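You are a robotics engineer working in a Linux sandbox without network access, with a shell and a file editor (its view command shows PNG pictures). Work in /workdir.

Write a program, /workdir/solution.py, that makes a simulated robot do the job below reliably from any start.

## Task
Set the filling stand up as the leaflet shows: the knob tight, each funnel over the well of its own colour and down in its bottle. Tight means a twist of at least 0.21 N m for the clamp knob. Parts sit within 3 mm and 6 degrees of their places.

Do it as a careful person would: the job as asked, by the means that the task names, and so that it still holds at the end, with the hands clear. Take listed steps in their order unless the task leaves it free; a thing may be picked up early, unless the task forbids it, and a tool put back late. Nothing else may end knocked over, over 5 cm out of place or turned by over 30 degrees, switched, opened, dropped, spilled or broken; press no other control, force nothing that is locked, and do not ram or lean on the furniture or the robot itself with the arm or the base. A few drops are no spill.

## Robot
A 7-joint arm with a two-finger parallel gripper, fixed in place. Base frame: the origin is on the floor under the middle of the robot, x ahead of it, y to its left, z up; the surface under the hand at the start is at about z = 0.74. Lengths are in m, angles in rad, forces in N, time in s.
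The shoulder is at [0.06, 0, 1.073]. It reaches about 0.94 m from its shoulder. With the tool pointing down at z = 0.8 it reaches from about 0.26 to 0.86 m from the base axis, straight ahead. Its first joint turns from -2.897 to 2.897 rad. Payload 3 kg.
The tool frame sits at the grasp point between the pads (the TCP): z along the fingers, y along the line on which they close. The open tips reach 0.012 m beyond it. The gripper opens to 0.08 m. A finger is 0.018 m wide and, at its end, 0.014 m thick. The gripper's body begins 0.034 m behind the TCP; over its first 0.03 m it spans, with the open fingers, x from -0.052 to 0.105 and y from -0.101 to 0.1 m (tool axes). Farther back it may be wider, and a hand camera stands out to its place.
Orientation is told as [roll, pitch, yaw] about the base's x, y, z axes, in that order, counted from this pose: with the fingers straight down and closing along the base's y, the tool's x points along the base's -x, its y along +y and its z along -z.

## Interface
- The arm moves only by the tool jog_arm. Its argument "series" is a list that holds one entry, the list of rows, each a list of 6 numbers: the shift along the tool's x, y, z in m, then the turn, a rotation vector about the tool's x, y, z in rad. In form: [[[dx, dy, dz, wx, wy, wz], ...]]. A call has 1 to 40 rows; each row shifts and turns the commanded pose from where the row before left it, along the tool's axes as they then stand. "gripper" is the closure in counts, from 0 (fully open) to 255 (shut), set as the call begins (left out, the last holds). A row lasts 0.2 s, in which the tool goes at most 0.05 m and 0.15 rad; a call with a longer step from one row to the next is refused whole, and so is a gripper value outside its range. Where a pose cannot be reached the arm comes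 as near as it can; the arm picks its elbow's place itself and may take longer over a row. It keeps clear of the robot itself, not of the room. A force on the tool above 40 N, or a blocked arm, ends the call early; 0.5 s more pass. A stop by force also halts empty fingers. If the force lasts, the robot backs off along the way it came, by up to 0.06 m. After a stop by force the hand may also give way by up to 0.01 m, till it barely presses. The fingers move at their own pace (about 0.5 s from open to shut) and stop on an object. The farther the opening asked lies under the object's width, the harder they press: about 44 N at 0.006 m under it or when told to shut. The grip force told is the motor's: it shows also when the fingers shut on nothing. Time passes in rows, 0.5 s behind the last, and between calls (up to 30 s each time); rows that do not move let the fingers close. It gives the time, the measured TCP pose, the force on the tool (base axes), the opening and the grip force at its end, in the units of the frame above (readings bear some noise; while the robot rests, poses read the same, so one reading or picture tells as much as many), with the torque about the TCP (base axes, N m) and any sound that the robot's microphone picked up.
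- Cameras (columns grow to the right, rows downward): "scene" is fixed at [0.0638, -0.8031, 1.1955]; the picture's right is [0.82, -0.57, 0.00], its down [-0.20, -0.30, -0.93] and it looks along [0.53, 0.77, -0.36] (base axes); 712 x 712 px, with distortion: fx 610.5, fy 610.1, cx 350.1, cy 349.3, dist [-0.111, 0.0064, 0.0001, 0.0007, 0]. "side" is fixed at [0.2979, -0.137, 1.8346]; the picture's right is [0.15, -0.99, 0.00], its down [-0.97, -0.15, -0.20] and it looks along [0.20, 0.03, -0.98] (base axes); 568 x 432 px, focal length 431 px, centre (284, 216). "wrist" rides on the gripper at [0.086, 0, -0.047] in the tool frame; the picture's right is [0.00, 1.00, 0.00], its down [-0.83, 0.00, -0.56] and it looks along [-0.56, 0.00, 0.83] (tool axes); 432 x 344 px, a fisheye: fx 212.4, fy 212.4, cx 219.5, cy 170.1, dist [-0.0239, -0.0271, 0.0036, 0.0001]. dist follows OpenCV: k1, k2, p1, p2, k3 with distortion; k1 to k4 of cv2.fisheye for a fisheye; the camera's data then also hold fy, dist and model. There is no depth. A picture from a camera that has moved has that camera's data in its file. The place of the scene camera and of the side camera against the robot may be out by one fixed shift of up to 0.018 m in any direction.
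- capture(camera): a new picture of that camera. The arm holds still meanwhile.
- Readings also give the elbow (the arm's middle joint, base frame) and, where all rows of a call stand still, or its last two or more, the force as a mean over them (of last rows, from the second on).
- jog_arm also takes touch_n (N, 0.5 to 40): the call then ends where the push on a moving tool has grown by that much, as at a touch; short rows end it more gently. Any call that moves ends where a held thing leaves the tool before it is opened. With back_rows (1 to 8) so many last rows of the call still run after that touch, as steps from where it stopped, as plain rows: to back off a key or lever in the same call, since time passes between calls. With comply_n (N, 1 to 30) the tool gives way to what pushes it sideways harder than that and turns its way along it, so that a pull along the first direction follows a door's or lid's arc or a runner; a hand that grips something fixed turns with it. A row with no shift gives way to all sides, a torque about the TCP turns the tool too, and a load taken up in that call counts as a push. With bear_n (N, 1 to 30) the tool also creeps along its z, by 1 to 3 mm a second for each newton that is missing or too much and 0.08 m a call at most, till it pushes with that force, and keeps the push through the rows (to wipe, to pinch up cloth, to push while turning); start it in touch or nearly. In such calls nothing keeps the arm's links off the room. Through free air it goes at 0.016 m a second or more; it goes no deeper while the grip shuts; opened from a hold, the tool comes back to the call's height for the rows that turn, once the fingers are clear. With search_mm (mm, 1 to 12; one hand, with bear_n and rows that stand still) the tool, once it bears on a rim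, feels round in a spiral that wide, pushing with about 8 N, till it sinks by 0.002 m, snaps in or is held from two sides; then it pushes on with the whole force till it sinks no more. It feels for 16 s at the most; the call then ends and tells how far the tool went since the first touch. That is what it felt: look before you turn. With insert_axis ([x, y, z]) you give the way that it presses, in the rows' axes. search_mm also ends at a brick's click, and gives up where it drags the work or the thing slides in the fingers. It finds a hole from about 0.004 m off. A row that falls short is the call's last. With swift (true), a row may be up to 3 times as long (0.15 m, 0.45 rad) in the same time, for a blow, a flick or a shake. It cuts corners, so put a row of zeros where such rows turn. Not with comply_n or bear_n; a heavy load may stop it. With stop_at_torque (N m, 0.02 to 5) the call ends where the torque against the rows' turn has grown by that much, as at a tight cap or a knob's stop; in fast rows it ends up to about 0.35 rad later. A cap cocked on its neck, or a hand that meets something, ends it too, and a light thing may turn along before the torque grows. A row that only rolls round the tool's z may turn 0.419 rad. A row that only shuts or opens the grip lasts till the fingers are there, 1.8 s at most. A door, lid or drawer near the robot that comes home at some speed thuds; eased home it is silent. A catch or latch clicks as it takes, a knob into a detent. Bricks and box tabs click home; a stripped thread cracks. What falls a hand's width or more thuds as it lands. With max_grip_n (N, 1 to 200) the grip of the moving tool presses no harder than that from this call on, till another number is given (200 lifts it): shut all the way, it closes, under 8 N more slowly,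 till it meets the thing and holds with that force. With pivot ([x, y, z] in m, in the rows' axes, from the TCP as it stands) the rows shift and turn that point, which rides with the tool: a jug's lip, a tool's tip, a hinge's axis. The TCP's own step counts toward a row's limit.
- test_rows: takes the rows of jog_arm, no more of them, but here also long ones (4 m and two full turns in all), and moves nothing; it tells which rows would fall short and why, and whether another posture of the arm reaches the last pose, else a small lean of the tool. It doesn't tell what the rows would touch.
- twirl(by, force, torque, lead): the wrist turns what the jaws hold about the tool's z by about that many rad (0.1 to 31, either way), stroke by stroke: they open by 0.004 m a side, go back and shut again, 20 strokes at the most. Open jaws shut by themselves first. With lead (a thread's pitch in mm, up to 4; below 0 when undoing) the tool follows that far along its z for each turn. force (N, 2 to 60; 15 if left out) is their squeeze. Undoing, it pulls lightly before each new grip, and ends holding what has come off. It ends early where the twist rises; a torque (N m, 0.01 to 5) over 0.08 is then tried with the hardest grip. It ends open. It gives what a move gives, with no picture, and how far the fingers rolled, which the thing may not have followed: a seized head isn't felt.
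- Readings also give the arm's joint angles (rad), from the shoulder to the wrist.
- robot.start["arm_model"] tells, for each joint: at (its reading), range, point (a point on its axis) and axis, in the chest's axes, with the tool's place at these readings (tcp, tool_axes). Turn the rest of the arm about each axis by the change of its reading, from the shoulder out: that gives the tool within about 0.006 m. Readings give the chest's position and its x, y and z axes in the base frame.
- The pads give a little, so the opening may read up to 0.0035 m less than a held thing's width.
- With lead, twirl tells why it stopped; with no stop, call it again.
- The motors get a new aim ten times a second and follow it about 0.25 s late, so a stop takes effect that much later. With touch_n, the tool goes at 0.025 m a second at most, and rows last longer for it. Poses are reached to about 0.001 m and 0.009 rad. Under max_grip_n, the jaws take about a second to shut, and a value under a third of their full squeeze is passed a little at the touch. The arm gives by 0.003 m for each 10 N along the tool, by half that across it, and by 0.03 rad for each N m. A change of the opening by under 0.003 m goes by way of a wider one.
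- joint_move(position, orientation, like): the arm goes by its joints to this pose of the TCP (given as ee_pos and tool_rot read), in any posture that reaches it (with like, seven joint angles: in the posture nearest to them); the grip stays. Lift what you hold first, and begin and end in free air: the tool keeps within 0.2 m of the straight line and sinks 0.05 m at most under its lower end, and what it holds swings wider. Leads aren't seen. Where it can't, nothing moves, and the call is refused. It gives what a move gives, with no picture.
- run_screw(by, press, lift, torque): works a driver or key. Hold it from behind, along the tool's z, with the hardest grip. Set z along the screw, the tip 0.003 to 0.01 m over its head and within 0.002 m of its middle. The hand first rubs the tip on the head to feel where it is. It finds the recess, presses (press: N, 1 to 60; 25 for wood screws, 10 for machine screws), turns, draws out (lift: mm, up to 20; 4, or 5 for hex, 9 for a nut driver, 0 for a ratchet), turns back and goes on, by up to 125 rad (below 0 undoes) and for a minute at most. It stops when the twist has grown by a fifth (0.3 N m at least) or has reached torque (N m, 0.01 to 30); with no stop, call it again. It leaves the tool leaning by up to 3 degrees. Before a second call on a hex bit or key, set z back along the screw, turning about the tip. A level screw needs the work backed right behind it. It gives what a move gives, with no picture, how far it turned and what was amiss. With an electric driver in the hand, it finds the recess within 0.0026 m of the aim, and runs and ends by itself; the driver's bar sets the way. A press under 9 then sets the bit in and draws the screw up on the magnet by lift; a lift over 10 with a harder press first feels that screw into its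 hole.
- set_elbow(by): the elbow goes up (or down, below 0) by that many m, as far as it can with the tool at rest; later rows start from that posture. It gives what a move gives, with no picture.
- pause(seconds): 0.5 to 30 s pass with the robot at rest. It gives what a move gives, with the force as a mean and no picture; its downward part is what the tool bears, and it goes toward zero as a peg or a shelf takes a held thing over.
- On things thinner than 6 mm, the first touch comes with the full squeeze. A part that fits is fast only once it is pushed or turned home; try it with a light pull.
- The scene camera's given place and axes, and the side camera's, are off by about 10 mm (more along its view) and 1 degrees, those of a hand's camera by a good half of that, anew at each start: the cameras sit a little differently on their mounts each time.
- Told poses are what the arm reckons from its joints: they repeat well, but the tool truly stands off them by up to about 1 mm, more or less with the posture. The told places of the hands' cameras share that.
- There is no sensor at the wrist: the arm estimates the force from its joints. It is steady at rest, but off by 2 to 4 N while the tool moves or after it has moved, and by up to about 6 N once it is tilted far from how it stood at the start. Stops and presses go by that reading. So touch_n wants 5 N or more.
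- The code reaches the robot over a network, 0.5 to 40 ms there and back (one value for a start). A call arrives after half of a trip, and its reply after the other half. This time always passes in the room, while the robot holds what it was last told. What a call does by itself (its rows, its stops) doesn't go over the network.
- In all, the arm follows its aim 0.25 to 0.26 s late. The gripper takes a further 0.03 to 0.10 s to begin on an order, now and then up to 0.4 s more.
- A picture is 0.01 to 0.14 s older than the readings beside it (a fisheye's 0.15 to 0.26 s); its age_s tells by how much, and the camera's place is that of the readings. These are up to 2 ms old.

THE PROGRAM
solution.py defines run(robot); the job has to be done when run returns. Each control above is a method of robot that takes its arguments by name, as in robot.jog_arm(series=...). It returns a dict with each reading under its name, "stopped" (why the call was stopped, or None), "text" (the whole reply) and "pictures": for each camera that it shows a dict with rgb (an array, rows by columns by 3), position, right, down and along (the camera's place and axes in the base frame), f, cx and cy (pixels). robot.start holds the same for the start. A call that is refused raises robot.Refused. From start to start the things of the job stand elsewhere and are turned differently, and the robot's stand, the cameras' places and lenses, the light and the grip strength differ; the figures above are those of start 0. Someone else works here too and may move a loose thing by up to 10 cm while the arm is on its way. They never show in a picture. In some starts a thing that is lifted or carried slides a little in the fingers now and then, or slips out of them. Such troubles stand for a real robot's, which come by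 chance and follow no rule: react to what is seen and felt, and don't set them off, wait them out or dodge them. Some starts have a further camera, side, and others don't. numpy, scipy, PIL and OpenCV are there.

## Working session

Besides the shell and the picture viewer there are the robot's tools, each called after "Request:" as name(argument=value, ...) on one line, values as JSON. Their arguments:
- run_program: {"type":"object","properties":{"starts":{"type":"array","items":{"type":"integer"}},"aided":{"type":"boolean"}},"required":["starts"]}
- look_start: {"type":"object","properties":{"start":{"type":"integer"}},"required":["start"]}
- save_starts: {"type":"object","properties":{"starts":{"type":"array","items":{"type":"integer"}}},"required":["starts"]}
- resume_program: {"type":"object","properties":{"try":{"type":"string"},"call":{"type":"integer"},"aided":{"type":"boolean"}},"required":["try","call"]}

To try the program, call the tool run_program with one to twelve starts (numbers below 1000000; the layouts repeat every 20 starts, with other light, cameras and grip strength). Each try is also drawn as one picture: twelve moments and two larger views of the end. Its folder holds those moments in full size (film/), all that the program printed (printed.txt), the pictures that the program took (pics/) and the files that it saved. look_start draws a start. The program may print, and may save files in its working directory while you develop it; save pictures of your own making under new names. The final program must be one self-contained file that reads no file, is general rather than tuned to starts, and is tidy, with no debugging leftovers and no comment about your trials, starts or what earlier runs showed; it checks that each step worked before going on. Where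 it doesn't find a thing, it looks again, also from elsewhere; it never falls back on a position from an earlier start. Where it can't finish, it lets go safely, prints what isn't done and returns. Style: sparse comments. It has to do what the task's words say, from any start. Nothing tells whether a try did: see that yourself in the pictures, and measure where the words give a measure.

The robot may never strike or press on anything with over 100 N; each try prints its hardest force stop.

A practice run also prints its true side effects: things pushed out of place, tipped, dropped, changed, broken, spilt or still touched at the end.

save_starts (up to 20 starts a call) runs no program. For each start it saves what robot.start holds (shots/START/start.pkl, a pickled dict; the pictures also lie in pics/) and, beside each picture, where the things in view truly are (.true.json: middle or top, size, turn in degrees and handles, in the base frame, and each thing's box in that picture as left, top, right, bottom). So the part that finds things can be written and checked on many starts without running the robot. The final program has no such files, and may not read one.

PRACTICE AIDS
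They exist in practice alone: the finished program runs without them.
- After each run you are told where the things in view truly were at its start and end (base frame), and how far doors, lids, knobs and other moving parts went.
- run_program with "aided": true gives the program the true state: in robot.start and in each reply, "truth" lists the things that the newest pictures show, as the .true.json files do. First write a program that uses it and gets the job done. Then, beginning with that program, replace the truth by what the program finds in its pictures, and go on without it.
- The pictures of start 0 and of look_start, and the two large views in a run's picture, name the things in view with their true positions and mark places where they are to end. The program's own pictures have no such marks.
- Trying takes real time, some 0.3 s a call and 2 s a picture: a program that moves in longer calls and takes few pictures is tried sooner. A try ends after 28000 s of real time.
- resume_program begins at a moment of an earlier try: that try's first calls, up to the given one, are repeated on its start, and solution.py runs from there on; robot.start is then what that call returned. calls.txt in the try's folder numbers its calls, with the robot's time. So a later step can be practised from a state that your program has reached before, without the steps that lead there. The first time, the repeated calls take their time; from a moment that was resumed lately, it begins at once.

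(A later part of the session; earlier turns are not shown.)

```bash
cd /workdir && cat src/j_plan.py src/d_models.py src/i_scene.py; cat drops.py
```

```text
def grasps_across(width, lo, hi, leans, floor=-99, ceiling=999, balance=None, slide=0, final=True):
    """Many grasps across the stretch from lo to hi of a part's axis (mm, degrees); the pads keep
    between floor and ceiling. Gives their tool poses in the part's frame, widths, flaws and `final`."""
    rng, n = np.random.default_rng(0), 16000
    plain = np.meshgrid(np.arange(-135, 136, 15), np.arange(0, 360, 15), np.linspace(lo - 5, hi + 5, 11), [0], [0])
    wild = (rng.uniform(-150, 150, n), rng.uniform(0, 360, n), rng.uniform(lo - 9, hi + 9, n),
            rng.uniform(-8, 8, n), rng.uniform(-slide, slide, n))
    lean, turn, h, x, along = (np.r_[a.ravel(), b] for a, b in zip(plain, wild))
    c, s = np.cos(np.radians(lean)), np.sin(np.radians(lean))
    t = np.linspace(lo, hi, hi - lo + 1)[:, None] - h
    u, w = x * c + t * s, x * s - t * c
    overlap = ((np.abs(u) <= 6) & (w >= -6) & (w <= 9)).sum(0)
    below, above = np.where(c > 0, 12, -9) * c + 9 * np.abs(s), np.where(c > 0, 9, -12) * c + 9 * np.abs(s)
    k = (overlap > 3) & (h - below > floor) & (h + above < ceiling)
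    k &= (np.abs(lean) >= leans[0]) & (np.abs(lean) <= leans[1])
    flaw = np.maximum(1 - overlap / 10, 0) + 0.04 * np.abs(x) + 0.008 * np.abs(along)
    flaw += 0.003 * np.abs(h - (lo + hi) / 2) if balance is None else 0.015 * np.abs(h - balance)
    tools = frame(rot_z(np.radians(np.round(turn / 180) * 180 if slide else turn))) @ \
        frame(rot_y(np.radians(lean)) @ TOOL_DOWN, np.c_[x + along, 0 * x, h] / 1000)
    return tools[k], np.full(k.sum(), width / 1000), flaw[k], np.full(k.sum(), final)


def grasps_along(lo, hi, radius):
    """Makeshift grasps that pinch a rim along the part's axis, between the heights lo and hi (mm)."""
    turn, flip = (a.ravel() for a in np.meshgrid(np.radians(np.arange(0, 360, 5)), [0, np.pi]))
    inward = frame([[0, 0, -1], [-1, 0, 0], [0, 1, 0]], np.array([radius, 0, (lo + hi) / 2]) / 1000)
    tools = frame(rot_z(turn)) @ inward @ frame(rot_z(flip))
    return tools, np.full(len(tools), (hi - lo) / 1000), np.ones(len(tools)), np.zeros(len(tools), bool)


RIM = (54, 80)
GRASPS = {name: [np.concatenate(column) for column in zip(*bands)] for name, bands in {
    "bottle": [grasps_across(26, 129, 154, (0, 100), floor=128),
               grasps_across(49, 6, 106, (40, 140), balance=70, final=False)],
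    "bridge": [grasps_across(52, 0, 10, (0, 50), slide=50)],
    "knob": [grasps_across(31, 6, 18, (0, 110), floor=0), grasps_across(31, 6, 18, (110, 150), final=False)],
    "funnel": [grasps_across(58, *RIM, (0, 150)),
               grasps_across(11, 2, 28, (40, 150), ceiling=30, balance=55, final=False), grasps_along(*RIM, 32.5)],
    "cup": [grasps_across(54.6, 21, 33, (0, 150), floor=21.5),
            grasps_across(49.6, 3, 17, (110, 150), ceiling=17.3, final=False)]}.items()}
ARM_SPAN = 0.7194
RESTS = {"bottle": (0, SIDE), "bridge": (0,), "knob": (0,), "funnel": (1.27,), "cup": (0, 1.3)}


def clasps(part, grasps, widths):
    """Whether the shut hand meets the part with its pads alone."""
    hand = hand_balls(widths)
    return (part.shape.sdf(apply(grasps, hand[..., :3])) - hand[..., 3]).min(-1) > -0.0012


def lean_cost(tools):
    lean = np.arccos(np.clip(-tools[..., 2, 2], -1, 1))
    return np.where(lean < 1.7, 0.3 * lean + 0.4 * lean ** 2, np.inf)


def squared(part, pose, heading):
    """The same pose of a turned part, with its x axis in the upright plane through its axis."""
    if part.name == "bridge":
        return pose
    axis = pose[:3, 2]
    y = unit(np.cross(axis, rot_z(heading)[:, 0] if abs(axis[2]) > 0.999 else UP))
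    return frame(np.c_[np.cross(y, axis), y, axis], pose[:3, 3])


def centred(part, grip):
    """The part's pose in the tool's frame, once the pads have squared it up between them."""
    a = grip[:3, 1] if part.name == "bridge" else grip[:3, 2]
    endwise = abs(a[1]) > 0.7
    b = np.array([0, np.sign(a[1]), 0]) if endwise else unit(a * [1, 0, 1])
    height = np.mean(RIM) / 1000 if endwise and part.name == "funnel" else np.clip(inv(grip)[2, 3], 0, part.shape.hi[2])
    pivot = apply(grip, height * UP[None])[0]
    return nudge(grip, pivot, np.r_[0, -pivot[1], 0, rotvec(turn_between(a, b))])


def novel(stance, tried, angle, height):
    """Notes the stance's grasp among those tried, unless one of them is alike in lean and in height."""
    G = stance.grasp
    mark = np.array([np.arctan2(G[2, 0], -G[2, 2]) / angle, G[2, 3] / height])
    if any(norm(mark - m) < 1 for m in tried):
        return False
    tried.append(mark)
    return True


class Stance:
    """The tool at a part that lies at `pose`, the shifts by which it leaves, and the posture at their end."""

    def __init__(self, cost, pose, tool, way, q, width, opening):
        self.cost, self.pose, self.tool, self.way, self.q = cost, pose, tool, way, q
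        self.width, self.opening, self.grasp, self.entered = width, opening, inv(pose) @ tool, False


class Goal:
    """Where a part is to go: down into a seat from `rise` over it, or just onto the table."""

    def __init__(self, pose, rise=None, fixture=()):
        self.pose, self.rise, self.fixture = pose, rise, fixture


class Planner:
    def __init__(self, kin, scene):
        self.kin, self.scene = kin, scene
        p, a = kin.point, kin.axis
        wrist = np.array([(0, -0.005), (0, 0.04), (0, 0.08), (-0.06, 0.08), (-0.11, 0.06), (-0.16, 0.025)])
        self.links = [(3, np.array([p[3], p[4] - 0.34 * a[4], p[4] - 0.27 * a[4], p[4] - 0.2 * a[4]]), 0.065),
                      (4, p[4] + wrist @ a[4:6], 0.054),
                      (5, kin.tool[:3, 3] - np.outer([0.2, 0.24], kin.tool[:3, 2]), 0.05)]

    def heading(self, P):
        return np.arctan2(P[..., 1] - self.kin.shoulder[1], P[..., 0] - self.kin.shoulder[0])

    def postures(self, tools, swivel=0.0):
        q = np.tile([0, 0.3, 0, 1.9, 0, 0.9, 0.0], (len(tools), 1))
        q[:, 0], q[:, 2] = self.heading(tools[:, :3, 3] - 0.2 * tools[:, :3, 2]) - 0.6 * swivel, swivel
        R = np.swapaxes(self.kin.fk(q)[:, :3, :3], 1, 2) @ tools[:, :3, :3]
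        middle = (self.kin.lo[6] + self.kin.hi[6]) / 2
        q[:, 6] = middle + wrap(np.arctan2(R[:, 1, 0] - R[:, 0, 1], R[:, 0, 0] + R[:, 1, 1]) - middle)
        return self.kin.ik(tools, q, margin=0.1)

    @staticmethod
    def stretch(elbow):
        return np.where(elbow > 0.58, 2 * np.maximum(1.15 - elbow, 0) ** 2, np.inf)

    def reach_left(self, tools):
        """How much farther the arm could reach than to these tool poses, from the lengths of its links alone."""
        d = tools[:, :3, 3] - 0.207 * tools[:, :3, 2] - self.kin.shoulder
        axial = (d * tools[:, :3, 2]).sum(1)
        return ARM_SPAN - np.hypot(axial, np.sqrt(np.maximum((d * d).sum(1) - axial ** 2, 0)) - 0.088)

    def least_stretch(self, tools):
        return self.stretch(0.467 + 2 * np.arccos(np.minimum(1 - self.reach_left(tools) / ARM_SPAN, 1)))

    def strain(self, q):
        room = np.minimum(q - self.kin.lo, self.kin.hi - q)
        return 6 * (np.maximum(0.4 - room, 0) ** 2).sum(-1) + self.stretch(q[..., 3])

    def link_gap(self, q, skip=()):
        chain = self.kin.chain(q)
        P = np.concatenate([apply(chain[k], points) for k, points, _ in self.links], -2)
        radii = np.concatenate([np.full(len(points), r) for _, points, r in self.links])
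        return self.scene.clearance(P, radii, skip)

    def gap(self, q, load, skip=()):
        return np.minimum(self.link_gap(q, skip), self.scene.gap(self.kin.fk(q), load, skip))

    def hand_gap(self, part, pose, tools, openings):
        """The hand's room towards the part itself, and towards everything else."""
        hand = hand_balls(openings)
        P = apply(tools, hand[..., :3])
        return (part.at(pose).sdf(P) - hand[..., 3]).min(-1), self.scene.clearance(P, hand[..., 3], [part], 0.015)

    def openings(self, part, pose, tools, widths):
        """How far the fingers can open at each tool pose, and a price for tight quarters."""
        cost, opening = np.full(len(tools), np.inf), np.zeros(len(tools))
        k = np.flatnonzero(self.scene.gap(tools, PALM[PALM[:, 3] > 0.013], [part], 0.002) > 0.0015)
        for spare, price in ((0.009, 0.5), (0.014, 0.2), (0.022, 0)):
            k = k[np.minimum(*self.hand_gap(part, pose, tools[k], widths[k] + spare)) > 0.0015]
            room, raised = (self.hand_gap(part, pose, shifted(tools[k], z * UP), widths[k] + spare)[1]
                            for z in (0, 0.012))
            tight = price + 1.6 * (1 - raised / 0.015) ** 2 + 150 * np.maximum(0.004 - room, 0)
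            opening[k] = np.where(tight < cost[k], widths[k] + spare, opening[k])
            cost[k] = np.minimum(cost[k], tight)
        return cost, opening

    def dodge(self, load, skip):
        """The sideways shift, if any, that keeps a part clear of an overhang as it is lifted."""
        around = rot_z(np.radians(np.arange(0, 360, 30)))[:, :, 0]
        shifts = np.vstack([np.zeros(3), 0.004 * around, 0.008 * around])
        room = [self.scene.gap(frame(None, shifts + h * UP), load, skip, 0.004) for h in (0.02, 0.035, 0.05)]
        return shifts[np.argmax(np.min(room, 0))]

    def stances(self, part, goal, tools, widths, prior, play=0.0):
        """The usable ones of the tool poses at the part, were it at the goal, with the cheapest first."""
        cost, opening = self.openings(part, goal.pose, tools, widths + play)
        cost += prior
        k = np.argsort(cost)[:np.isfinite(cost).sum()]
        k = np.r_[k[:30], k[30::len(k) // 30 + 1]]
        load, skip = part_balls(part.shape, goal.pose), [part, *goal.fixture]
        back = unit(UP - tools[:, :3, 2] + 1e-6)
        lift = 0 * back + 0.02 * UP + (self.dodge(load, skip) if len(k) and goal.rise is None else 0)
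        ways = np.stack([lift, lift + 0.08 * back if goal.rise is None else 0 * back + goal.rise * UP], 1)
        stops = [0 * back] + [lift + s * (ways[:, 1] - lift) for s in np.linspace(0, 1, 6)]
        sunk = min(0.002, self.scene.gap(np.eye(4), load, skip) - 0.001)
        k = k[np.minimum(*self.hand_gap(part, goal.pose, shifted(tools[k], lift[k] / 2), opening[k])) > 0]
        for shifts in stops[1:]:
            k = k[np.minimum(*self.hand_gap(part, goal.pose, shifted(tools[k], shifts[k]), opening[k])) > 0.0015]
            k = k[self.scene.gap(frame(None, shifts[k]), load, skip, 0.01) > sunk]
        found = []
        for swivels in ((0,), (-1.3, -0.7, 0.7, 1.3)):
            i, swivel = np.repeat(k, len(swivels)), np.tile(swivels, len(k))
            q, ok = self.postures(tools[i], swivel)
            extra = np.zeros(len(i))
            for shifts in stops[::2]:
                i, q, extra, swivel = i[ok], q[ok], extra[ok], swivel[ok]
                q, ok = self.kin.ik(shifted(tools[i], shifts[i]), q, margin=0.08, steps=15)
                room = self.link_gap(q, [part])
                extra = np.maximum(extra, self.strain(q) + np.maximum(1 - room / 0.04, 0) + 0.3 * np.abs(swivel))
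                ok &= (room > 0.01) & (extra < np.inf)
            found += [Stance(cost[j] + e, goal.pose, tools[j], ways[j], posture, widths[j], opening[j])
                      for j, posture, e in zip(i[ok], q[ok], extra[ok])]
            if not len(k) or any(s.cost < cost[k].min() + 0.5 for s in found):
                break
        return sorted(found, key=lambda s: s.cost)

    def placing(self, part, goal, grasp, width):
        """The stances for bringing the part to the goal in this grasp, turned any way that makes no odds."""
        turns = frame(rot_z(np.radians(np.arange(0, 360, 180 if part.name == "bridge" else 10))))
        tools = squared(part, goal.pose, self.heading(goal.pose[:3, 3])) @ turns @ inv(centred(part, inv(grasp)))
        tools = tools[np.isfinite(lean_cost(tools) + self.least_stretch(tools))]
        return self.stances(part, goal, tools, np.full(len(tools), width), lean_cost(tools))

    def wiggled(self, part, pose, tools, widths, prior):
        """Stances near these grasps, shifted and skewed round by round towards more room and reach."""
        rng, limits = np.random.default_rng(0), np.array([0.002, 0.004, 0.002, 0.3, 0.12, 0.3])
        q, ok = self.postures(shifted(tools, 0.05 * unit(self.kin.shoulder - pose[:3, 3])))
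        k, x, prior = np.flatnonzero(ok), np.zeros((ok.sum(), 6)), prior + np.minimum(self.strain(q), 2)
        if not len(k):
            return []
        for scatter in 0.4 * 0.85 ** np.arange(14):
            x = np.clip(x + rng.normal(0, scatter, x.shape) * limits, -limits, limits)
            moved, skew = tools[k] @ frame(rot(x[:, 3:]), x[:, :3]), np.hypot(x[:, 3], x[:, 5])
            room = np.minimum(*self.hand_gap(part, pose, moved, widths[k] + 0.009 + 0.03 * skew))
            cost = prior[k] + 4 * skew + 100 * np.hypot(x[:, 0], x[:, 2])
            best = np.argsort(0.001 * cost - np.minimum(np.minimum(room, self.reach_left(moved) + 0.001), 0.005))[:60]
            k, x = k[best].repeat(10), x[best].repeat(10, 0)
        return self.stances(part, Goal(pose), moved[best], widths[k[::10]], cost[best], 0.03 * skew[best])

    def picks(self, part, pose, final, effort):
        """Yields a least cost and stances for taking the part up, batch by batch, the likeliest first."""
        grasps, widths, flaws, finals = GRASPS[part.name]
        tools = squared(part, pose, self.heading(pose[:3, 3])) @ grasps
        prior = flaws + lean_cost(tools)
        prior[apply(tools, hand_balls(0.03)[::7, :3])[..., 2].min(1) < self.scene.level + 0.002] = np.inf
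        fit_for_use = prior + (np.where(finals, lean_cost(grasps), np.inf) if final else 0)
        rank = fit_for_use + self.least_stretch(tools)
        for k in np.split(np.argsort(rank)[:np.isfinite(rank).sum()], [120, 500, 1400, 3000, 5500, 9000])[:effort]:
            k = k[clasps(part, grasps[k], widths[k])]
            if len(k):
                yield rank[k[0]], self.stances(part, Goal(pose), tools[k], widths[k], prior[k])
        for width in np.unique(widths) if effort > 6 else ():
            k = np.flatnonzero((widths == width) & (fit_for_use < np.inf) & (self.reach_left(tools) > -0.04))
            k = k[::len(k) // 1500 + 1]
            k = k[clasps(part, grasps[k], widths[k])]
            if len(k):
                yield 0, self.wiggled(part, pose, tools[k], widths[k], prior[k])

    def transfer(self, part, pose, goals, effort=7):
        """The cheapest way to one of the goals: (cost, stance for the pick, goal)."""
        best, tried = (np.inf, None, None), []
        for least, stances in self.picks(part, pose, True, effort):
            for pick in stances:
                if pick.cost + 0.15 < best[0] and len(tried) < 4 * effort and novel(pick, tried, 0.2, 0.004):
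                    for goal in goals:
                        place = self.placing(part, goal, pick.grasp, pick.width)
                        if place and pick.cost + place[0].cost < best[0]:
                            best = (pick.cost + place[0].cost, pick, goal)
            if best[0] < least + 0.7:
                break
        return best

    def free_spots(self, part, count):
        """Roomy places on the table within easy reach."""
        P = spread_over(self.scene.table, 0.02, 0.11)
        others = [b for b in self.scene.bodies if b is not part]
        room = np.min([b.sdf(P + 0.01 * UP) - 0.06 * (b.name == "stand") for b in others], 0)
        far = norm(P[:, :2] - self.kin.shoulder[:2])
        score, spots = np.minimum(room, 0.15) - 0.4 * np.abs(far - 0.55) - 0.04 * norm(P - part.middle), []
        for k in np.argsort(-score):
            if room[k] > part.shape.reach and len(spots) < count and all(norm(P[k] - s) > 0.1 for s in spots):
                spots.append(P[k])
        return spots

    def rests(self, part):
        """Goals on free table, in the ways in which the part can lie, and in empty holders."""
        rests = []
        for tilt in (SIDE, SIDE + 0.25) if part.pose[2, 2] < -0.5 else RESTS[part.name]:
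            yaws = np.radians(np.arange(0, 360 if tilt else 180 if part.name == "bridge" else 1, 45))
            rests += [Goal(shifted(resting(part.shape, tilt, self.heading(p) + yaw), p + 0.002 * UP))
                      for p in self.free_spots(part, 2) for yaw in yaws]
        for board in self.scene.named("tube board") if part.name == "funnel" else ():
            for holder in board.shape.parts[1:]:
                pose = shifted(board.pose @ holder.pose, 0.01 * UP)
                if all(norm(f.pose[:2, 3] - pose[:2, 3]) > 0.05 for f in self.scene.named("funnel")):
                    rests.append(Goal(pose, 0.09, [board]))
        return rests

    def rest_for(self, part, grasp, width):
        """The handiest place to put the part down as it is held."""
        tilt = np.arccos(np.clip(part.pose[2, 2], -1, 1))
        makeshifts = [Goal(shifted(resting(part.shape, tilt, self.heading(p) + yaw), p + 0.002 * UP))
                      for p in self.free_spots(part, 3) for yaw in (0, SIDE, np.pi, -SIDE)]
        for rests in (self.rests(part), makeshifts):
            costs = [min([s.cost for s in self.placing(part, rest, grasp, width)] + [np.inf]) for rest in rests]
            if min(costs + [np.inf]) < np.inf:
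                return rests[np.argmin(costs)]
        return None

    def staging(self, part, goals):
        """The cheapest way to a free place on the table from which one of the goals can be reached."""
        best, tried, onward, rests = (np.inf, None, None), [], {}, self.rests(part)
        for least, stances in self.picks(part, part.pose, False, 7):
            for pick in stances:
                if pick.cost + 1.5 > best[0] or not novel(pick, tried, 0.25 if best[1] else 0.07, 0.02):
                    continue
                ways = [(s.cost, rest) for rest in rests for s in self.placing(part, rest, pick.grasp, pick.width)[:1]]
                for cost, rest in sorted(ways, key=lambda w: w[0])[:6]:
                    if rest not in onward and pick.cost + cost + 0.5 < best[0]:
                        changed = abs(rest.pose[2, 2] - part.pose[2, 2]) > 0.5
                        onward[rest] = min(self.transfer(part, rest.pose, goals, 2)[0], 8 - 2 * changed)
                    if pick.cost + cost + onward.get(rest, np.inf) < best[0]:
                        best = (pick.cost + cost + onward[rest], pick, rest)
            if best[0] < least + 2.5:
                break
        return best

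    def route(self, start, goal, load, skip=()):
        """Postures to go by; the room kept around the arm widens away from both ends."""
        ends = np.array([start, goal])
        tips, gaps = self.kin.fk(ends), np.minimum(self.gap(ends, load, skip), 0.02) - 0.003
        inward = -rot_z(self.heading(tips[:, :3, 3]))[:, :, 0]
        raised = [ends] + [self.kin.ik(shifted(tips, h * UP + r * inward), ends, 0.1)[0]
                           for h, r in ((0.07, 0), (0.14, 0), (0.15, 0.06), (0.26, 0.12))]
        routes = [[start] + [a[0]] * (a is not ends) + [b[1]] * (b is not ends) + [goal]
                  for a in raised for b in raised]
        vias = np.random.default_rng(0).normal(ends.mean(0) - [0, 0.6, 0, 0, 0, 0, 0], 0.4, (40, 7))
        detours = [[start, raised[i % 5][0], np.clip(via, self.kin.lo + 0.2, self.kin.hi - 0.2), raised[i % 5][1], goal]
                   for i, via in enumerate(vias)]
        known = {}

        def clear(a, b, slope, most):
            key = a.tobytes() + b.tobytes()
            if key not in known:
                q = np.linspace(a, b, int(norm((b - a) * [1, 1, 0.7, 0.7, 0.4, 0.4, 0.2]) / 0.025) + 2)
                known[key] = self.gap(q, load, skip), norm(self.kin.fk(q)[:, None, :3, 3] - tips[:, :3, 3])
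            room, away = known[key]
            return (room >= np.minimum((gaps + slope * away).min(1), most)).all()

        def cost(way):
            """Short ways are best; what is carried had better stay low and over the table."""
            length = (norm(np.diff(way, axis=0)) + 0.1).sum() + 2 * sum(q[1] < -0.7 for q in way)
            if len(load) == len(HAND):
                return length
            table, path = self.scene.table, self.kin.fk(np.linspace(way[:-1], way[1:], 6))[..., :3, 3]
            P = apply(inv(table.pose), path.reshape(-1, 3))
            return length + 10 * P[:, 2].max() + 20 * max(0.12 + (np.abs(P[:, :2]) - table.shape.hi[:2]).max(), 0)

        first = (routes, 0.35, 0.07) if len(load) == len(HAND) else (routes, 0.22, 0.045)
        for options, slope, most in (first, (routes, 0.1, 0.03),
                                     (routes + detours, 0.05, 0.02), (routes + detours, 0.02, 0.008)):
            for way in sorted(options, key=cost):
                if all(clear(a, b, slope, most) for a, b in zip(way, way[1:])):
                    return way[1:]
        return None

    def outlooks(self, body, distance, count, camera, q, load):
        """Postures from which the camera sees the body well, from different sides."""
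        options = [0, -0.35], np.radians(np.arange(0, 360, 30)), [0, 0.3], [1, 1.3]
        lean, yaw, pitch, far = (a.ravel() for a in np.meshgrid(*options))
        R = rot_z(self.heading(body.middle)) @ rot_y(lean) @ rot_z(yaw) @ rot_y(pitch) @ TOOL_DOWN
        along = R @ camera[:3, 2]
        eyes = body.middle - distance * far[:, None] * along
        tools = frame(R, eyes - R @ camera[:3, 3])
        postures, ok = self.postures(tools)
        cost = np.where(ok & (self.gap(postures, load) > 0.03), self.strain(postures), np.inf)
        cost += 2 * (far - 1) + 3 * np.maximum(along[:, 2] + 0.75, 0)
        P, others = apply(body.pose, body.shape.skin(body.shape.reach / 2.5)), self.scene.near(body, 0.1)
        for k in np.flatnonzero(cost < np.inf):
            hidden = [b.hides(eyes[k], P, -0.001) for b in others if not b.shape.clear]
            cost[k] += 2 * np.any(hidden, 0).mean() if hidden else 0
        chosen, taken = [], []
        for _ in range(count):
            alike = sum(2.5 * np.exp(-(norm(along - d) / 0.55) ** 2) for d in taken)
            total = cost + alike + 0.15 * norm(postures - (chosen[-1] if chosen else q))
            k = np.argmin(total)
            if total[k] < np.inf:
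                chosen.append(postures[k])
                taken.append(along[k])
        return chosen


def tube(inner, outer, foot, top, x, y=0.0):
    return Lathe([(outer, foot, 1), (outer, top, 1)], [(inner, foot, 1), (inner, top, 1)], (x, y, 0))


def peg(radius, foot, top, x):
    return Lathe([(radius, foot, 0), (radius, top, 1)], at=(x, 0, 0), step=0.002)


def hand_shape(opening):
    parts = [Block((0.042, 0.206, 0.08), (0, 0, -0.074))]
    for s in (-1, 1):
        parts += [Block((0.018, 0.014, 0.021), (0, s * (opening / 2 + 0.007), 0.0015)),
                  Block((0.021, 0.022, 0.03), (0, s * (opening / 2 + 0.016), -0.02))]
    return Shape(*parts)


WELL_X, PLATE, POST, BOARD = 0.068, 0.012, 0.186, 0.008
STAND = Shape(Block((0.21, 0.124, PLATE), (0, 0, PLATE / 2)),
              Block((0.049, 0.0155, POST - PLATE), (0, 0, (POST + PLATE) / 2), step=0.003),
              tube(26.2, 30.2, 12, 30, -WELL_X), tube(26.2, 30.2, 12, 30, WELL_X),
              peg(3.6, 186, 211, 0), peg(2.6, 186, 197, -0.017), peg(2.6, 186, 197, 0.017))
BRIDGE = Shape(Block((0.196, 0.052, 0.01), (0, 0, 0.005),
                     holes=[(-WELL_X, 0.02), (WELL_X, 0.02), (0, 0.004), (-0.017, 0.003), (0.017, 0.003)]))
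BOTTLE = Shape(Glass([(21.7, 0, 1), (24.5, 5, 0), (24.5, 108.5, 0), (18.9, 121.3, 0), (12.9, 128, 0), (12.9, 154, 1)]))
# Between the fingers, the glass shows a slimmer contour.
HELD_BOTTLE = Shape(Glass([(20.5, 0, 1), (23.3, 5, 0), (23.1, 105, 0), (22.2, 113, 0), (18.4, 121.3, 0), (12.5, 128, 0),
                           (12.5, 154, 1)]))
FUNNEL = Shape(Lathe([(4.5, 0, 1), (5.4, 28.5, 0), (18.6, 44.4, 0), (18.6, 54, 0), (28.9, 54, 1), (28.9, 80, 1)],
                     [(3, 0, 0), (4, 31, 0), (16.6, 46, 0), (16.6, 53.8, 1), (25.8, 58.7, 1), (25.8, 80, 1)]))
CUP = Shape(Lathe([(23, 0, 1), (24.8, 2.5, 0), (24.8, 17.8, 1), (29.2, 17.8, 0), (29.2, 20.3, 1), (27.2, 20.3, 0),
                   (27.2, 33.3, 1)],
                  [(0, 0, 0), (0, 3, 0), (22, 3, 0), (23.8, 33.3, 1)]))
KNOB = Shape(Lathe([(7.3, 0, 1), (7.3, 6, 0), (15.9, 6, 1), (15.9, 18, 1)], [(3.7, 0, 1), (3.7, 18, 1)], step=0.002))
RING_BOARD = Shape(Block((0.22, 0.24, BOARD), (0, 0, BOARD / 2), step=0.008),
                   tube(27.6, 31, 8, 22, -0.0543, 0.049), tube(27.6, 31, 8, 22, 0.0543, 0.049),
                   Block((0.008, 0.06, 0.012), (-0.036, -0.075, 0.014)),
                   Block((0.008, 0.06, 0.012), (0.036, -0.075, 0.014)))
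TUBE_BOARD = Shape(Block((0.22, 0.24, BOARD), (0, 0, BOARD / 2), step=0.008),
                   tube(20.2, 24.3, 8, 64, -0.055, 0.0795), tube(20.2, 24.3, 8, 64, 0.055, 0.0795))
LEAN, SHEET = np.radians(30), 0.305
LEAFLET = Shape(Block((0.42, 0.003, SHEET), (0, 0.0015 + SHEET / 2 * np.sin(LEAN), SHEET / 2 * np.cos(LEAN)),
                      (-LEAN, 0, 0), step=0.012))
PROP = Shape(Block((0.36, 0.13, 0.12), (0, 0.135, 0.06), step=0.1),
             Block((0.42, 0.2, 0.002), (0, 0.1, 0.001), step=0.1))


def balls(lo, hi, radius):
    """Balls (x, y, z, radius) that fill a box."""
    ticks = [np.linspace(a + radius, b - radius, int(np.ceil((b - a - 2 * radius) / radius / 1.3)) + 1)
             for a, b in zip(lo, hi)]
    P = np.stack(np.meshgrid(*ticks), -1).reshape(-1, 3)
    return np.c_[P, np.full(len(P), radius)]


PALM = np.vstack([balls((-22, -103, -70), (22, 103, -34), 12), balls((-32, -103, -110), (32, 103, -62), 20),
                  balls((-52, -16, -83), (-30, 16, -44), 10),
                  balls((-44, -95, -146), (44, -45, -106), 20),
                  [(95, 0, -61, 22), (72, 0, -78, 14), (48, 0, -89, 14), (0, 0, -130, 46), (0, 0, -170, 46),
                   (0, 55, -120, 16), (0, 90, -118, 20)]]) / 1000
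FINGER = np.vstack([balls((-9, 0, -9), (9, 14, 12), 4), balls((-10, 1, -20), (10, 20, -4), 7),
                    balls((-11, 1, -36), (11, 26, -16), 7),
                    [(x, y, 11, 1) for x in (-8, 8) for y in (1, 13)]]) / 1000
HAND = np.vstack([PALM, FINGER, FINGER * [1, -1, 1, 1]])
SPREAD = np.outer(np.repeat([0, 0.5, -0.5], [len(PALM), len(FINGER), len(FINGER)]), [0, 1, 0, 0])


def hand_balls(opening):
    return HAND + np.multiply.outer(opening, SPREAD)


def part_balls(shape, pose):
    P = apply(pose, shape.skin(0.011))
    return np.c_[P, np.zeros(len(P))]


class Scene:
    """Everything that the arm has to keep off."""

    def __init__(self, table, column):
        self.table, self.level, self.column, self.bodies = table, table.pose[2, 3], column, []

    def named(self, name):
        return [b for b in self.bodies if b.name == name]

    def near(self, body, distance):
        return [b for b in self.bodies if b is not body and b.name != "prop" and
                b.sdf(body.middle[None])[0] < distance + body.shape.reach]

    def clearance(self, P, radius, skip=(), most=0.08):
        """The least gap between each row of balls and the room."""
        wall = self.table.shape.hi[1] - 0.02 - (P - self.table.pose[:3, 3]) @ self.table.pose[:3, 1]
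        column = np.hypot(np.hypot(P[..., 0] - self.column[0], P[..., 1] - self.column[1]),
                          np.maximum(P[..., 2] - self.column[2], 0)) - 0.11
        d = np.minimum(np.minimum(P[..., 2] - self.level, wall), column)
        for body in self.bodies:
            if body not in skip:
                Q = apply(inv(body.pose), P)
                near = np.maximum(body.shape.lo - Q, Q - body.shape.hi).max(-1) < np.minimum(radius + most, d)
                if near.any():
                    d[near] = np.minimum(d[near], body.shape.sdf(Q[near]))
        return np.minimum((d - radius).min(-1), most)

    def gap(self, tools, load, skip=(), most=0.08):
        return self.clearance(apply(tools, load[:, :3]), load[:, 3], skip, most)


ODDS=dict(bottle=0.3,bridge=0.45,knob=0.55,funnel=0.55,cup=0.65); RNG=np.random.default_rng(); DONE={}
_hover=Job.hover
def _h(s,goal):
    view=_hover(s,goal); part=s.held
    if s.stand in goal.fixture and RNG.random()<ODDS[part.name]*0.5**DONE.get(id(part),0):
        DONE[id(part)]=DONE.get(id(part),0)+1
        out=(s.arm.pose@s.grip)[:2,3]-s.stand.pose[:2,3]
        a=np.arctan2(out[1],out[0])+RNG.uniform(-1.7,1.7) if part.name=='bottle' else RNG.uniform(0,6.3)
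        r=RNG.choice([0.002,0.006,0.012,0.02,0.035]); d=np.array([r*np.cos(a),r*np.sin(a),RNG.uniform(-0.02,0.02)])
        s.arm.slide(shifted(s.arm.pose,d),touch_n=9); note('DROP',part.name,d*1000)
        s.arm.robot.jog_arm(series=[[[0.0]*6]],gripper=int(255*max(0,1-(s.arm.opening+0.012)/0.08)))
        s.arm.robot.jog_arm(series=[[[0.0]*6]],gripper=255)
        s.arm.do('pause',seconds=0.5)
    return view
Job.hover=_h
_locate=Job.locate
def _l(s,part):
    try: return _locate(s,part)
    finally: note('TRUTH',*['%s %s t%d'%(t['name'].split()[-1],t['centre'],t['tilt']) for t in CUR if part.name in t['name'].split()[-1]])
Job.locate=_l
```

```bash
cd /workdir && cat nt.sh; cat t42.py; cat replay.py; cat dev.py | head -80; cat src/y_dev.py
```

```text
#!/bin/sh
# nt.sh run from to
awk -v a=${2:-0} -v b=${3:-99999} '$1>=a && $1<=b' runs/$1/notes.txt | grep -v "stand stand 0.[5-9]\|at grasp\|survey\|pool funnel\|mount\| width\|KEYS the tool" | sed 's/stopped in row \([0-9]*\): the force on the tool changed.*/touch \1/; s/err\[/[/g; s/, / /g' | cut -c1-${4:-150}
from dev import *
d=sys.argv[1]; D=runlog(d); V=D['V']; ks=[k for k in sorted(V) if int(sys.argv[2])<=k<=int(sys.argv[3])]
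ims=[]
for k in ks:
    im=V[k]['pic']['rgb'].copy(); cv2.putText(im,str(k),(5,20),0,0.7,(255,255,0),2); ims.append(im)
    if len(sys.argv)>4: print(k,V[k]['r']['ee_pos'],V[k]['r']['gripper_width'],[(t['centre'],t['tilt']) for t in V[k]['truth'] or [] if sys.argv[4] in t['name']])
grid(ims,4)
"""replay.py RUN N : replays the run's own solution.py on its log up to call N; saves runs/RUN/state_N.pkl"""
import sys,pickle,os,cv2,numpy as np,types
class Halt(BaseException): pass
class R:
    class Refused(Exception): pass
    def __init__(s,D,n): s.D=D; s.start=D['start']; s.i=0; s.n=n
    def __getattr__(s,name):
        def call(**kw):
            if s.i>=min(s.n,len(s.D['log'])): raise Halt
            nm,k,r=s.D['log'][s.i]; s.i+=1
            assert nm==name,(s.i,nm,name)
            if isinstance(r,str): raise s.Refused(r)
            r=dict(r); r['pictures']={c:dict(p,rgb=cv2.imdecode(p['rgb'],1)) for c,p in r['pictures'].items()}
            return r
        return call
def dump(job,D):
    B=job.scene.bodies
    return dict(start=D['start'],mount=job.arm.mount,state=job.arm.state,table=(job.scene.table.pose,job.scene.table.shape.hi),
        bodies=[(b.name,b.pose,b.score,b.tint,b in job.fitted) for b in B],held=B.index(job.held) if job.held else None,grip=job.grip)
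if __name__=='__main__':
    run,n=sys.argv[1],int(sys.argv[2]); d='/workdir/runs/'+run
    D=pickle.load(open(d+'/log.pkl','rb')); os.makedirs('/tmp/rp',exist_ok=True); os.chdir('/tmp/rp')
    M=types.ModuleType('M'); exec(open(d+'/solution.py').read(),M.__dict__)
    job=M.Job(R(D,n))
    try: job.run()
    except (Halt,M.Lost) as e: print('halt',repr(e))
    pickle.dump(dump(job,D),open(d+'/state_%d.pkl'%n,'wb'))
import pickle,glob,time,sys,os,json
for f in sorted(glob.glob('/workdir/src/[a-w]_*.py')): exec(compile(open(f).read(),f,'exec'))
from sheet import sheet
np.set_printoptions(precision=4,suppress=True,linewidth=200)
def load(i):
    f=glob.glob(f'/workdir/runs/00[56]_start{i}/log.pkl')[0] if isinstance(i,int) else i+'/log.pkl'
    return pickle.load(open(f,'rb'))
def tpose(r): return frame(Rotation.from_euler('xyz',r['tool_rot']).as_matrix()@TOOL_DOWN,r['ee_pos'])
def truth(D,k=None):
    T={}
    for t in D['start']['truth']: T[(t['name'],tuple(t['centre']))]=t
    for l in D['log'][:k]:
        for t in l['truth'] or []: T.setdefault((t['name'],tuple(t['centre'])),t)
    return list(T.values())
M0=frame(rot([-0.0028,0.0047,-0.0078]),[-0.0062,-0.00423,-0.01358])
def rect(v,o,ex,ey,xr,yr,res=0.00025,grid=0.01):
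    xs=np.arange(xr[0],xr[1],res); ys=np.arange(yr[1],yr[0],-res)
    P=np.array(o)+xs[None,:,None]*np.array(ex)+ys[:,None,None]*np.array(ey)
    uv=v.project(P).astype(np.float32)
    im=cv2.remap(v.rgb,uv[...,0],uv[...,1],cv2.INTER_CUBIC)
    if grid:
        for gx in np.arange(np.ceil(xr[0]/grid-1e-6),xr[1]/grid):
            for gy in np.arange(np.ceil(yr[0]/grid-1e-6),yr[1]/grid):
                c=(int(round((gx*grid-xr[0])/res)),int(round((yr[1]-gy*grid)/res)))
                cv2.drawMarker(im,c,(255,0,255) if gx==0 or gy==0 else (0,255,255),cv2.MARKER_CROSS,5,1)
    return im
def save(im,f='v/a.png'): cv2.imwrite(f,im[...,::-1])
def pics(L,M):
    return [Picture(l['pic'],M,Body('hand',hand_shape(l['r']['gripper_width']),tpose(l['r']))) for l in L]
def overlay(v,bodies,z=3,crop=None,others=(),pad=12):
    im=cv2.resize(v.rgb,None,fx=z,fy=z,interpolation=cv2.INTER_CUBIC); U=[]
    for b in bodies:
        P,D=v.outline(b,[o for o in others if o is not b]); uv=(v.project(P)+0.5)*z-0.5; U.append(uv)
        for u in uv: cv2.circle(im,(int(round(u[0]*4)),int(round(u[1]*4))),4 if z>2 else 1,(255,0,255),-1,cv2.LINE_AA,2)
    if crop:
        U=np.concatenate(U)
        if not len(U): return np.zeros((crop,crop,3),np.uint8)
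        c=(U.min(0)+U.max(0))/2; s=(U.max(0)-U.min(0)).max()+pad*z
        A=np.array([[crop/s,0,crop/2-c[0]*crop/s],[0,crop/s,crop/2-c[1]*crop/s]])
        im=cv2.warpAffine(cv2.resize(v.rgb,None,fx=z,fy=z,interpolation=cv2.INTER_CUBIC),A,(crop,crop),flags=cv2.INTER_LINEAR)
        for u in U@A[:,:2].T+A[:,2]: cv2.circle(im,(int(round(u[0]*4)),int(round(u[1]*4))),4,(255,0,255),-1,cv2.LINE_AA,2)
    return im
def yawof(T): return np.degrees(np.arctan2(T[1,0],T[0,0]))
def geofit(build,p0,cases,iters=8,name=''):
    """cases: list of (pose, views, ways, others); fits geometry with poses"""
    keys=list(p0); p=np.array([p0[k] for k in keys],float); poses=[c[0] for c in cases]
    def raw(sh,eye):
        cs=[]
        for part,I in zip(sh.parts,sh.inverse):
            P,D=part.edges(apply(I,eye[None])[0]); cs.append((apply(part.pose,P),D@part.pose[:3,:3].T))
        return join(cs)
    for it in range(iters):
        sp=max(0.9,2.2-0.3*it)
        sh=build(**dict(zip(keys,p))); shs=[build(**dict(zip(keys,p+0.002*np.eye(len(p))[k]))) for k in range(len(p))]
        N=len(p)+sum(len(c[2]) for c in cases); H=np.eye(N)*0.5; g=np.zeros(N); o=len(p)
        for ci,(T0,views,ways,others) in enumerate(cases):
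            T=poses[ci]; b=Body('',sh,T)
            for v in views:
                eye=apply(inv(T),v.eye[None])[0]; P,D=raw(sh,eye); W=apply(T,P); D=D@T[:3,:3].T
                k=~sh.hides(eye,P)&v.sees(W,others)&(norm(np.cross(D,unit(W-v.eye)))>0.3)
                R=[raw(s,eye)[0] for s in shs]
                if k.sum()<5 or any(len(r)!=len(P) for r in R): continue
                W,D=W[k],D[k]; uv,n=v.across(W,D); off,st=v.nearest_edge(uv,n,sp,sh.clear)
                J=np.zeros((len(W),N))
                for j,r in enumerate(R): J[:,j]=((v.project(apply(T,r[k]))-uv)*n).sum(-1)/0.002
                flow=ways[:,None,:3]+np.cross(ways[:,None,3:],W-b.middle)
                J[:,o:o+len(ways)]=((v.project(W+0.01*flow)-uv)*n).sum(-1).T/0.01
                w=st/(1+(off/(0.7*sp))**2)**2; H+=J.T@(w[:,None]*J); g+=J.T@(w*off)
            o+=len(ways)
        x=np.linalg.solve(H,g)*1.3; p+=x[:len(p)]; o=len(p)
        for ci,c in enumerate(cases):
            poses[ci]=nudge(poses[ci],Body('',sh,poses[ci]).middle,x[o:o+len(c[2])]@c[2]); o+=len(c[2])
    sd=np.sqrt(np.diag(np.linalg.inv(H)))[:len(p)]*0.4
    print(name,' '.join('%s=%.2f(%.2f)'%t for t in zip(keys,p,sd)))
    for T,c in list(zip(poses,cases))[:6]: print('   ',(T[:3,3]-c[0][:3,3])*1000,round(yawof(T)-yawof(c[0]),2))
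    return build(**dict(zip(keys,p))),poses
def mountfit(cases,M,iters=6,intr=False):
    """cases: [body, views, ways]"""
    allv={id(v):v for c in cases for v in c[1]}.values()
    for it in range(iters):


import pickle, time, traceback, resource
LOG=[]; TRUTH={}; CUR=[]; NOTES=open('notes.txt','w')
def _fmt(x):
    if isinstance(x,Body):
        s='%s %.2f'%(x.name,x.score)
        T=[t for t in CUR+list(TRUTH.values()) if x.name.split()[-1] in t['name'].split()[-1]]
        tilt=np.degrees(np.arccos(np.clip(x.pose[2,2],-1,1)))
        mid=x.middle if x.name!='stand' else x.pose[:3,3]+0.1055*UP
        if T:
            t=min(T,key=lambda t:norm(np.array(t['centre'])-mid))
            s+=' err%s t%.1f/%d'%(np.round((mid-t['centre'])*1000,1).tolist(),tilt,t['tilt'])
            if x.name in('stand','bridge'): s+=' y%.1f'%wrap(np.degrees(np.arctan2(x.pose[1,0],x.pose[0,0]))-t['yaw'],180)
        else: s+=' at%s t%.1f'%(np.round(mid,3).tolist(),tilt)
        return s+';'
    if isinstance(x,(float,np.floating)): return '%.4g'%x
    if isinstance(x,tuple): return '(%.1fmm %.1fdeg)'%(x[0]*1000,np.degrees(x[1]))
    if isinstance(x,np.ndarray): return str(np.round(x,2).tolist())
    return str(x)[:70]
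def note(*a): print('%d'%len(LOG),*map(_fmt,a),file=NOTES,flush=True)
class Spy:
    def __init__(s,robot): s.robot=robot; s.start=robot.start; s.Refused=robot.Refused; s.see(robot.start)
    def see(s,r):
        if r.get('truth') and r.get('pictures'):
            CUR[:]=r['truth']
            for t in r['truth']:
                same=[k for k in TRUTH if k[0]==t['name'] and norm(np.array(TRUTH[k]['centre'])-t['centre'])<0.03]
                TRUTH[same[0] if same else (t['name'],len(TRUTH))]=t
    def __getattr__(s,name):
        def call(**kw):
            try: r=getattr(s.robot,name)(**kw)
            except s.Refused as e: LOG.append((name,kw,str(e))); raise
            s.see(r); k={a:b for a,b in r.items() if a!='pictures'}
            k['pictures']={c:dict(p,rgb=cv2.imencode('.png',np.asarray(p['rgb']))[1]) for c,p in (r.get('pictures') or {}).items()}
            LOG.append((name,kw,k))
            new=[a for a in r if a not in KEYS and not a.startswith(('joints allow','stopped in','taken'))]
            if new: note('KEYS',*[f'{a}={r[a]}' for a in new])
            return r
        return call
KEYS={'t','ee_pos','tool_rot','wrist_force','torque','gripper_width','finger_force','joint angles','elbow','mean force','stopped','text','pictures','truth','chest position','chest axes','fingers rolled','strokes','stops so far'}
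JOBS=[]; _init=Job.__init__
def _i(s,r): JOBS.append(s); _init(s,r)
Job.__init__=_i
_run=run; _print=print
def print(*a,**k):
    _print(*a,**k)
    if 'file' not in k: _print(len(LOG),'PRINT',*a,file=NOTES,flush=True)
def run(robot):
    try: _run(Spy(robot))
    except Exception: print(traceback.format_exc()[-900:])
    finally:
        print('cpu %.0f calls %d t %.0f'%(time.process_time(),len(LOG),max([l[2].get('t',0) for l in LOG if isinstance(l[2],dict)]+[0])))
        if type(robot).__name__!='R': pickle.dump(dict(start=robot.start,log=LOG,mount=JOBS[0].arm.mount),open('log.pkl','wb'))
```

```bash
cd /workdir && for r in 305 306 310; do echo == $r; grep -nE "DROP|TRUTH|over |Trying|Going|Stopped|confirm|find again|plan" runs/035_start$r/notes.txt | cut -c1-220 | tail -32; done
```

```text
== 305
8:69 plan 0.1903 0.063 11.77 [-0.44, -0.45, 143.74]
20:104 over bottle 0.40 err[1.6, -2.0, -28.0] t0.4/1; [0.4, -0.47, 27.9]
23:117 confirm bottle 0.25 err[-0.0, 0.2, 3.1] t0.0/0; (4.1mm 0.0deg)
24:117 TRUTH bottle [0.725, 0.066, 0.817] t0 bottle [0.474, 0.006, 0.83] t0
27:128 confirm bottle 0.29 err[1.3, -0.3, -0.9] t0.0/0; (1.6mm 0.4deg)
28:128 TRUTH bottle [0.725, 0.066, 0.817] t0 bottle [0.474, 0.006, 0.83] t0
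29:128 plan 1.447e-08 0.063 8.538e-07 [0.0, 0.0, 141.5]
40:156 over bottle 0.29 err[0.9, 0.5, -5.6] t0.1/0; [0.17, 0.65, 27.65]
43:169 confirm bottle 0.26 err[0.9, 0.1, 1.5] t0.0/0; (3.0mm 0.0deg)
44:169 TRUTH bottle [0.607, -0.03, 0.83] t0 bottle [0.474, 0.006, 0.83] t0
47:179 confirm bridge 0.85 err[0.2, -0.3, -0.1] t0.0/0 y-0.3; (0.5mm 0.1deg)
48:179 TRUTH bridge [0.567, 0.254, 0.765] t0
49:179 plan 1.542e-08 0.069 8.538e-07 [0.0, 0.0, 5.0]
56:200 DROP bridge [-31.18, -15.91, 18.83]
58:204 PRINT Trying again: the part has slipped
60:216 confirm bridge 0.03 err[39.8, 92.9, -0.5] t0.0/0 y11.9; (14.8mm 4.1deg)
62:231 find again bridge 0.22 bridge 0.82 err[-0.3, -0.2, -0.4] t0.2/0 y0.2;
64:243 confirm bridge 0.84 err[-0.1, -0.2, 0.1] t0.2/0 y0.2; (0.5mm 0.0deg)
65:243 TRUTH bridge [0.481, -0.111, 0.745] t0
67:254 over bottle 0.25 err[-0.1, 0.3, -0.9] t0.0/0; 0.01618 0.7536
68:254 PRINT Going back: a bottle no longer shows in its well
70:265 confirm bottle 0.06 err[-4.7, 2.6, -2.1] t0.3/0; (5.0mm 0.3deg)
73:279 find again bottle 0.22 bottle 0.38 err[-8.7, -32.6, 5.2] t74.1/111;
75:291 confirm bottle 0.30 err[1.0, -0.1, -1.4] t114.0/111; (119.6mm 177.4deg)
76:291 TRUTH bottle [0.626, 0.046, 0.779] t111 bottle [0.491, 0.081, 0.78] t111
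77:291 plan 2.34 0.063 26.07 [-5.03, -0.18, 138.7]
88:330 over bottle 0.30 err[1.8, 0.6, 27.3] t0.2/0; [0.2, 0.54, 28.02]
91:347 confirm bottle 0.27 err[0.3, -0.1, 3.2] t0.0/0; (4.3mm 0.0deg)
92:347 TRUTH bottle [0.627, 0.046, 0.779] t111 bottle [0.477, 0.006, 0.83] t0
95:358 confirm bridge 0.84 err[-0.1, -0.1, -0.1] t0.2/0 y0.1; (0.2mm 0.1deg)
96:358 TRUTH bridge [0.481, -0.111, 0.745] t0
97:358 PRINT Stopped: the bridge can't be grasped. Not done: bridge, knob, funnel, cup
== 306
7:66 confirm bottle 0.25 err[0.4, 0.5, -2.9] t0.0/0; (2.5mm 0.2deg)
8:66 TRUTH bottle [0.687, -0.189, 0.817] t0 bottle [0.427, 0.024, 0.817] t0
9:66 plan 1.727e-08 0.063 1.207e-06 [0.0, 0.0, 141.5]
16:88 DROP bottle [-5.91, 1.05, 16.74]
17:92 PRINT Trying again: the part has slipped
19:103 confirm bottle 0.24 err[-1.0, 0.2, -1.1] t0.0/0; (1.6mm 0.0deg)
20:103 TRUTH bottle [0.521, -0.138, 0.83] t0 bottle [0.427, 0.024, 0.817] t0
24:123 confirm bottle 0.27 err[-0.3, 0.3, 1.2] t0.0/0; (1.2mm 0.2deg)
25:123 TRUTH bottle [0.521, -0.138, 0.83] t0 bottle [0.427, 0.024, 0.817] t0
26:123 plan 0.1808 0.063 5.547 [-0.3, -0.02, 143.16]
34:149 DROP bottle [1.63, -11.89, -2.39]
35:153 PRINT Trying again: the part has slipped
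37:164 confirm bottle 0.17 err[-0.3, -0.4, 1.5] t0.0/0; (3.0mm 0.0deg)
39:179 find again bottle 0.22 bottle 0.40 err[-0.7, -1.6, -0.6] t0.5/0;
41:189 confirm bottle 0.18 err[-0.7, -0.0, -0.2] t0.0/0; (2.2mm 0.5deg)
42:234 find again bottle inf
43:274 find again bottle inf
44:274 TRUTH bottle [0.521, -0.138, 0.83] t0 bottle [0.522, -0.273, 0.83] t0
45:274 PRINT Stopped: the bottle wasn't found. Not done: bottle, bridge, knob, funnel, cup
== 310
19:107 confirm bottle 0.29 err[0.2, -0.1, 0.3] t0.0/0; (1.3mm 0.0deg)
20:107 TRUTH bottle [0.584, 0.494, 0.83] t0 bottle [0.486, 0.565, 0.817] t0
24:128 confirm bottle 0.28 err[0.7, -0.7, -1.1] t0.0/0; (2.3mm 0.5deg)
25:128 TRUTH bottle [0.584, 0.494, 0.83] t0 bottle [0.486, 0.565, 0.817] t0
26:128 plan 7.743e-09 0.063 0 [0.0, 0.0, 141.5]
39:165 over bottle 0.28 err[-0.8, -3.0, -28.5] t0.6/1; [-0.03, -0.24, 28.49]
42:178 confirm bottle 0.24 err[-0.0, -0.1, 2.8] t0.0/0; (4.0mm 0.0deg)
43:178 TRUTH bottle [0.584, 0.494, 0.83] t0 bottle [0.508, 0.382, 0.83] t0
46:188 confirm bridge 0.85 err[-0.3, 0.6, -0.5] t0.0/0 y-0.0; (1.5mm 0.2deg)
47:188 TRUTH bridge [0.292, 0.603, 0.765] t0
48:188 plan 1.183e-08 0.069 0 [0.0, 0.0, 5.0]
57:216 DROP bridge [-8.34, -33.99, 15.88]
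58:220 PRINT Trying again: the part has slipped
60:234 confirm bridge 0.10 err[-56.8, 24.4, 1.4] t8.8/160 y-56.1; (12.7mm 8.8deg)
62:249 find again bridge 0.22 bridge 0.63 err[-0.3, 0.3, -1.7] t18.9/160 y0.3;
64:260 confirm bridge 0.77 err[-0.2, 0.6, -1.3] t18.9/160 y0.4; (0.5mm 0.1deg)
65:260 TRUTH bridge [0.6, 0.381, 0.754] t160
67:271 over bottle 0.29 err[0.2, -0.4, -0.6] t0.0/0; 0.1975 0.6785
68:271 over bottle 0.24 err[-0.2, -0.0, -0.6] t0.0/0; 0.01359 0.7176
69:271 PRINT Going back: a bottle no longer shows in its well
71:282 confirm bottle 0.06 err[-30.9, 8.1, -1.6] t0.1/0; (31.7mm 0.1deg)
74:296 find again bottle 0.22
75:341 find again bottle inf bottle 0.39 err[-1.2, -0.2, -0.2] t110.7/112;
77:351 confirm bottle 0.34 err[-0.3, 1.8, -0.4] t112.1/112; (3.8mm 1.6deg)
78:351 TRUTH bottle [0.584, 0.494, 0.83] t0 bottle [0.476, 0.445, 0.78] t112
79:351 plan 1.71 0.063 38.14 [-2.84, 0.14, 140.48]
91:386 over bottle 0.34 err[-0.2, 1.5, -0.7] t0.4/1; [0.17, 0.06, 28.8]
94:401 confirm bottle 0.25 err[0.6, -0.3, 3.0] t0.0/0; (3.6mm 0.0deg)
95:401 TRUTH bottle [0.584, 0.494, 0.83] t0 bottle [0.509, 0.382, 0.83] t0
98:414 confirm bridge 0.74 err[-0.2, 0.4, -1.2] t18.9/160 y0.4; (0.2mm 0.0deg)
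99:414 TRUTH bridge [0.6, 0.381, 0.754] t160
100:414 PRINT Stopped: the bridge can't be grasped. Not done: bridge, knob, funnel, cup
```

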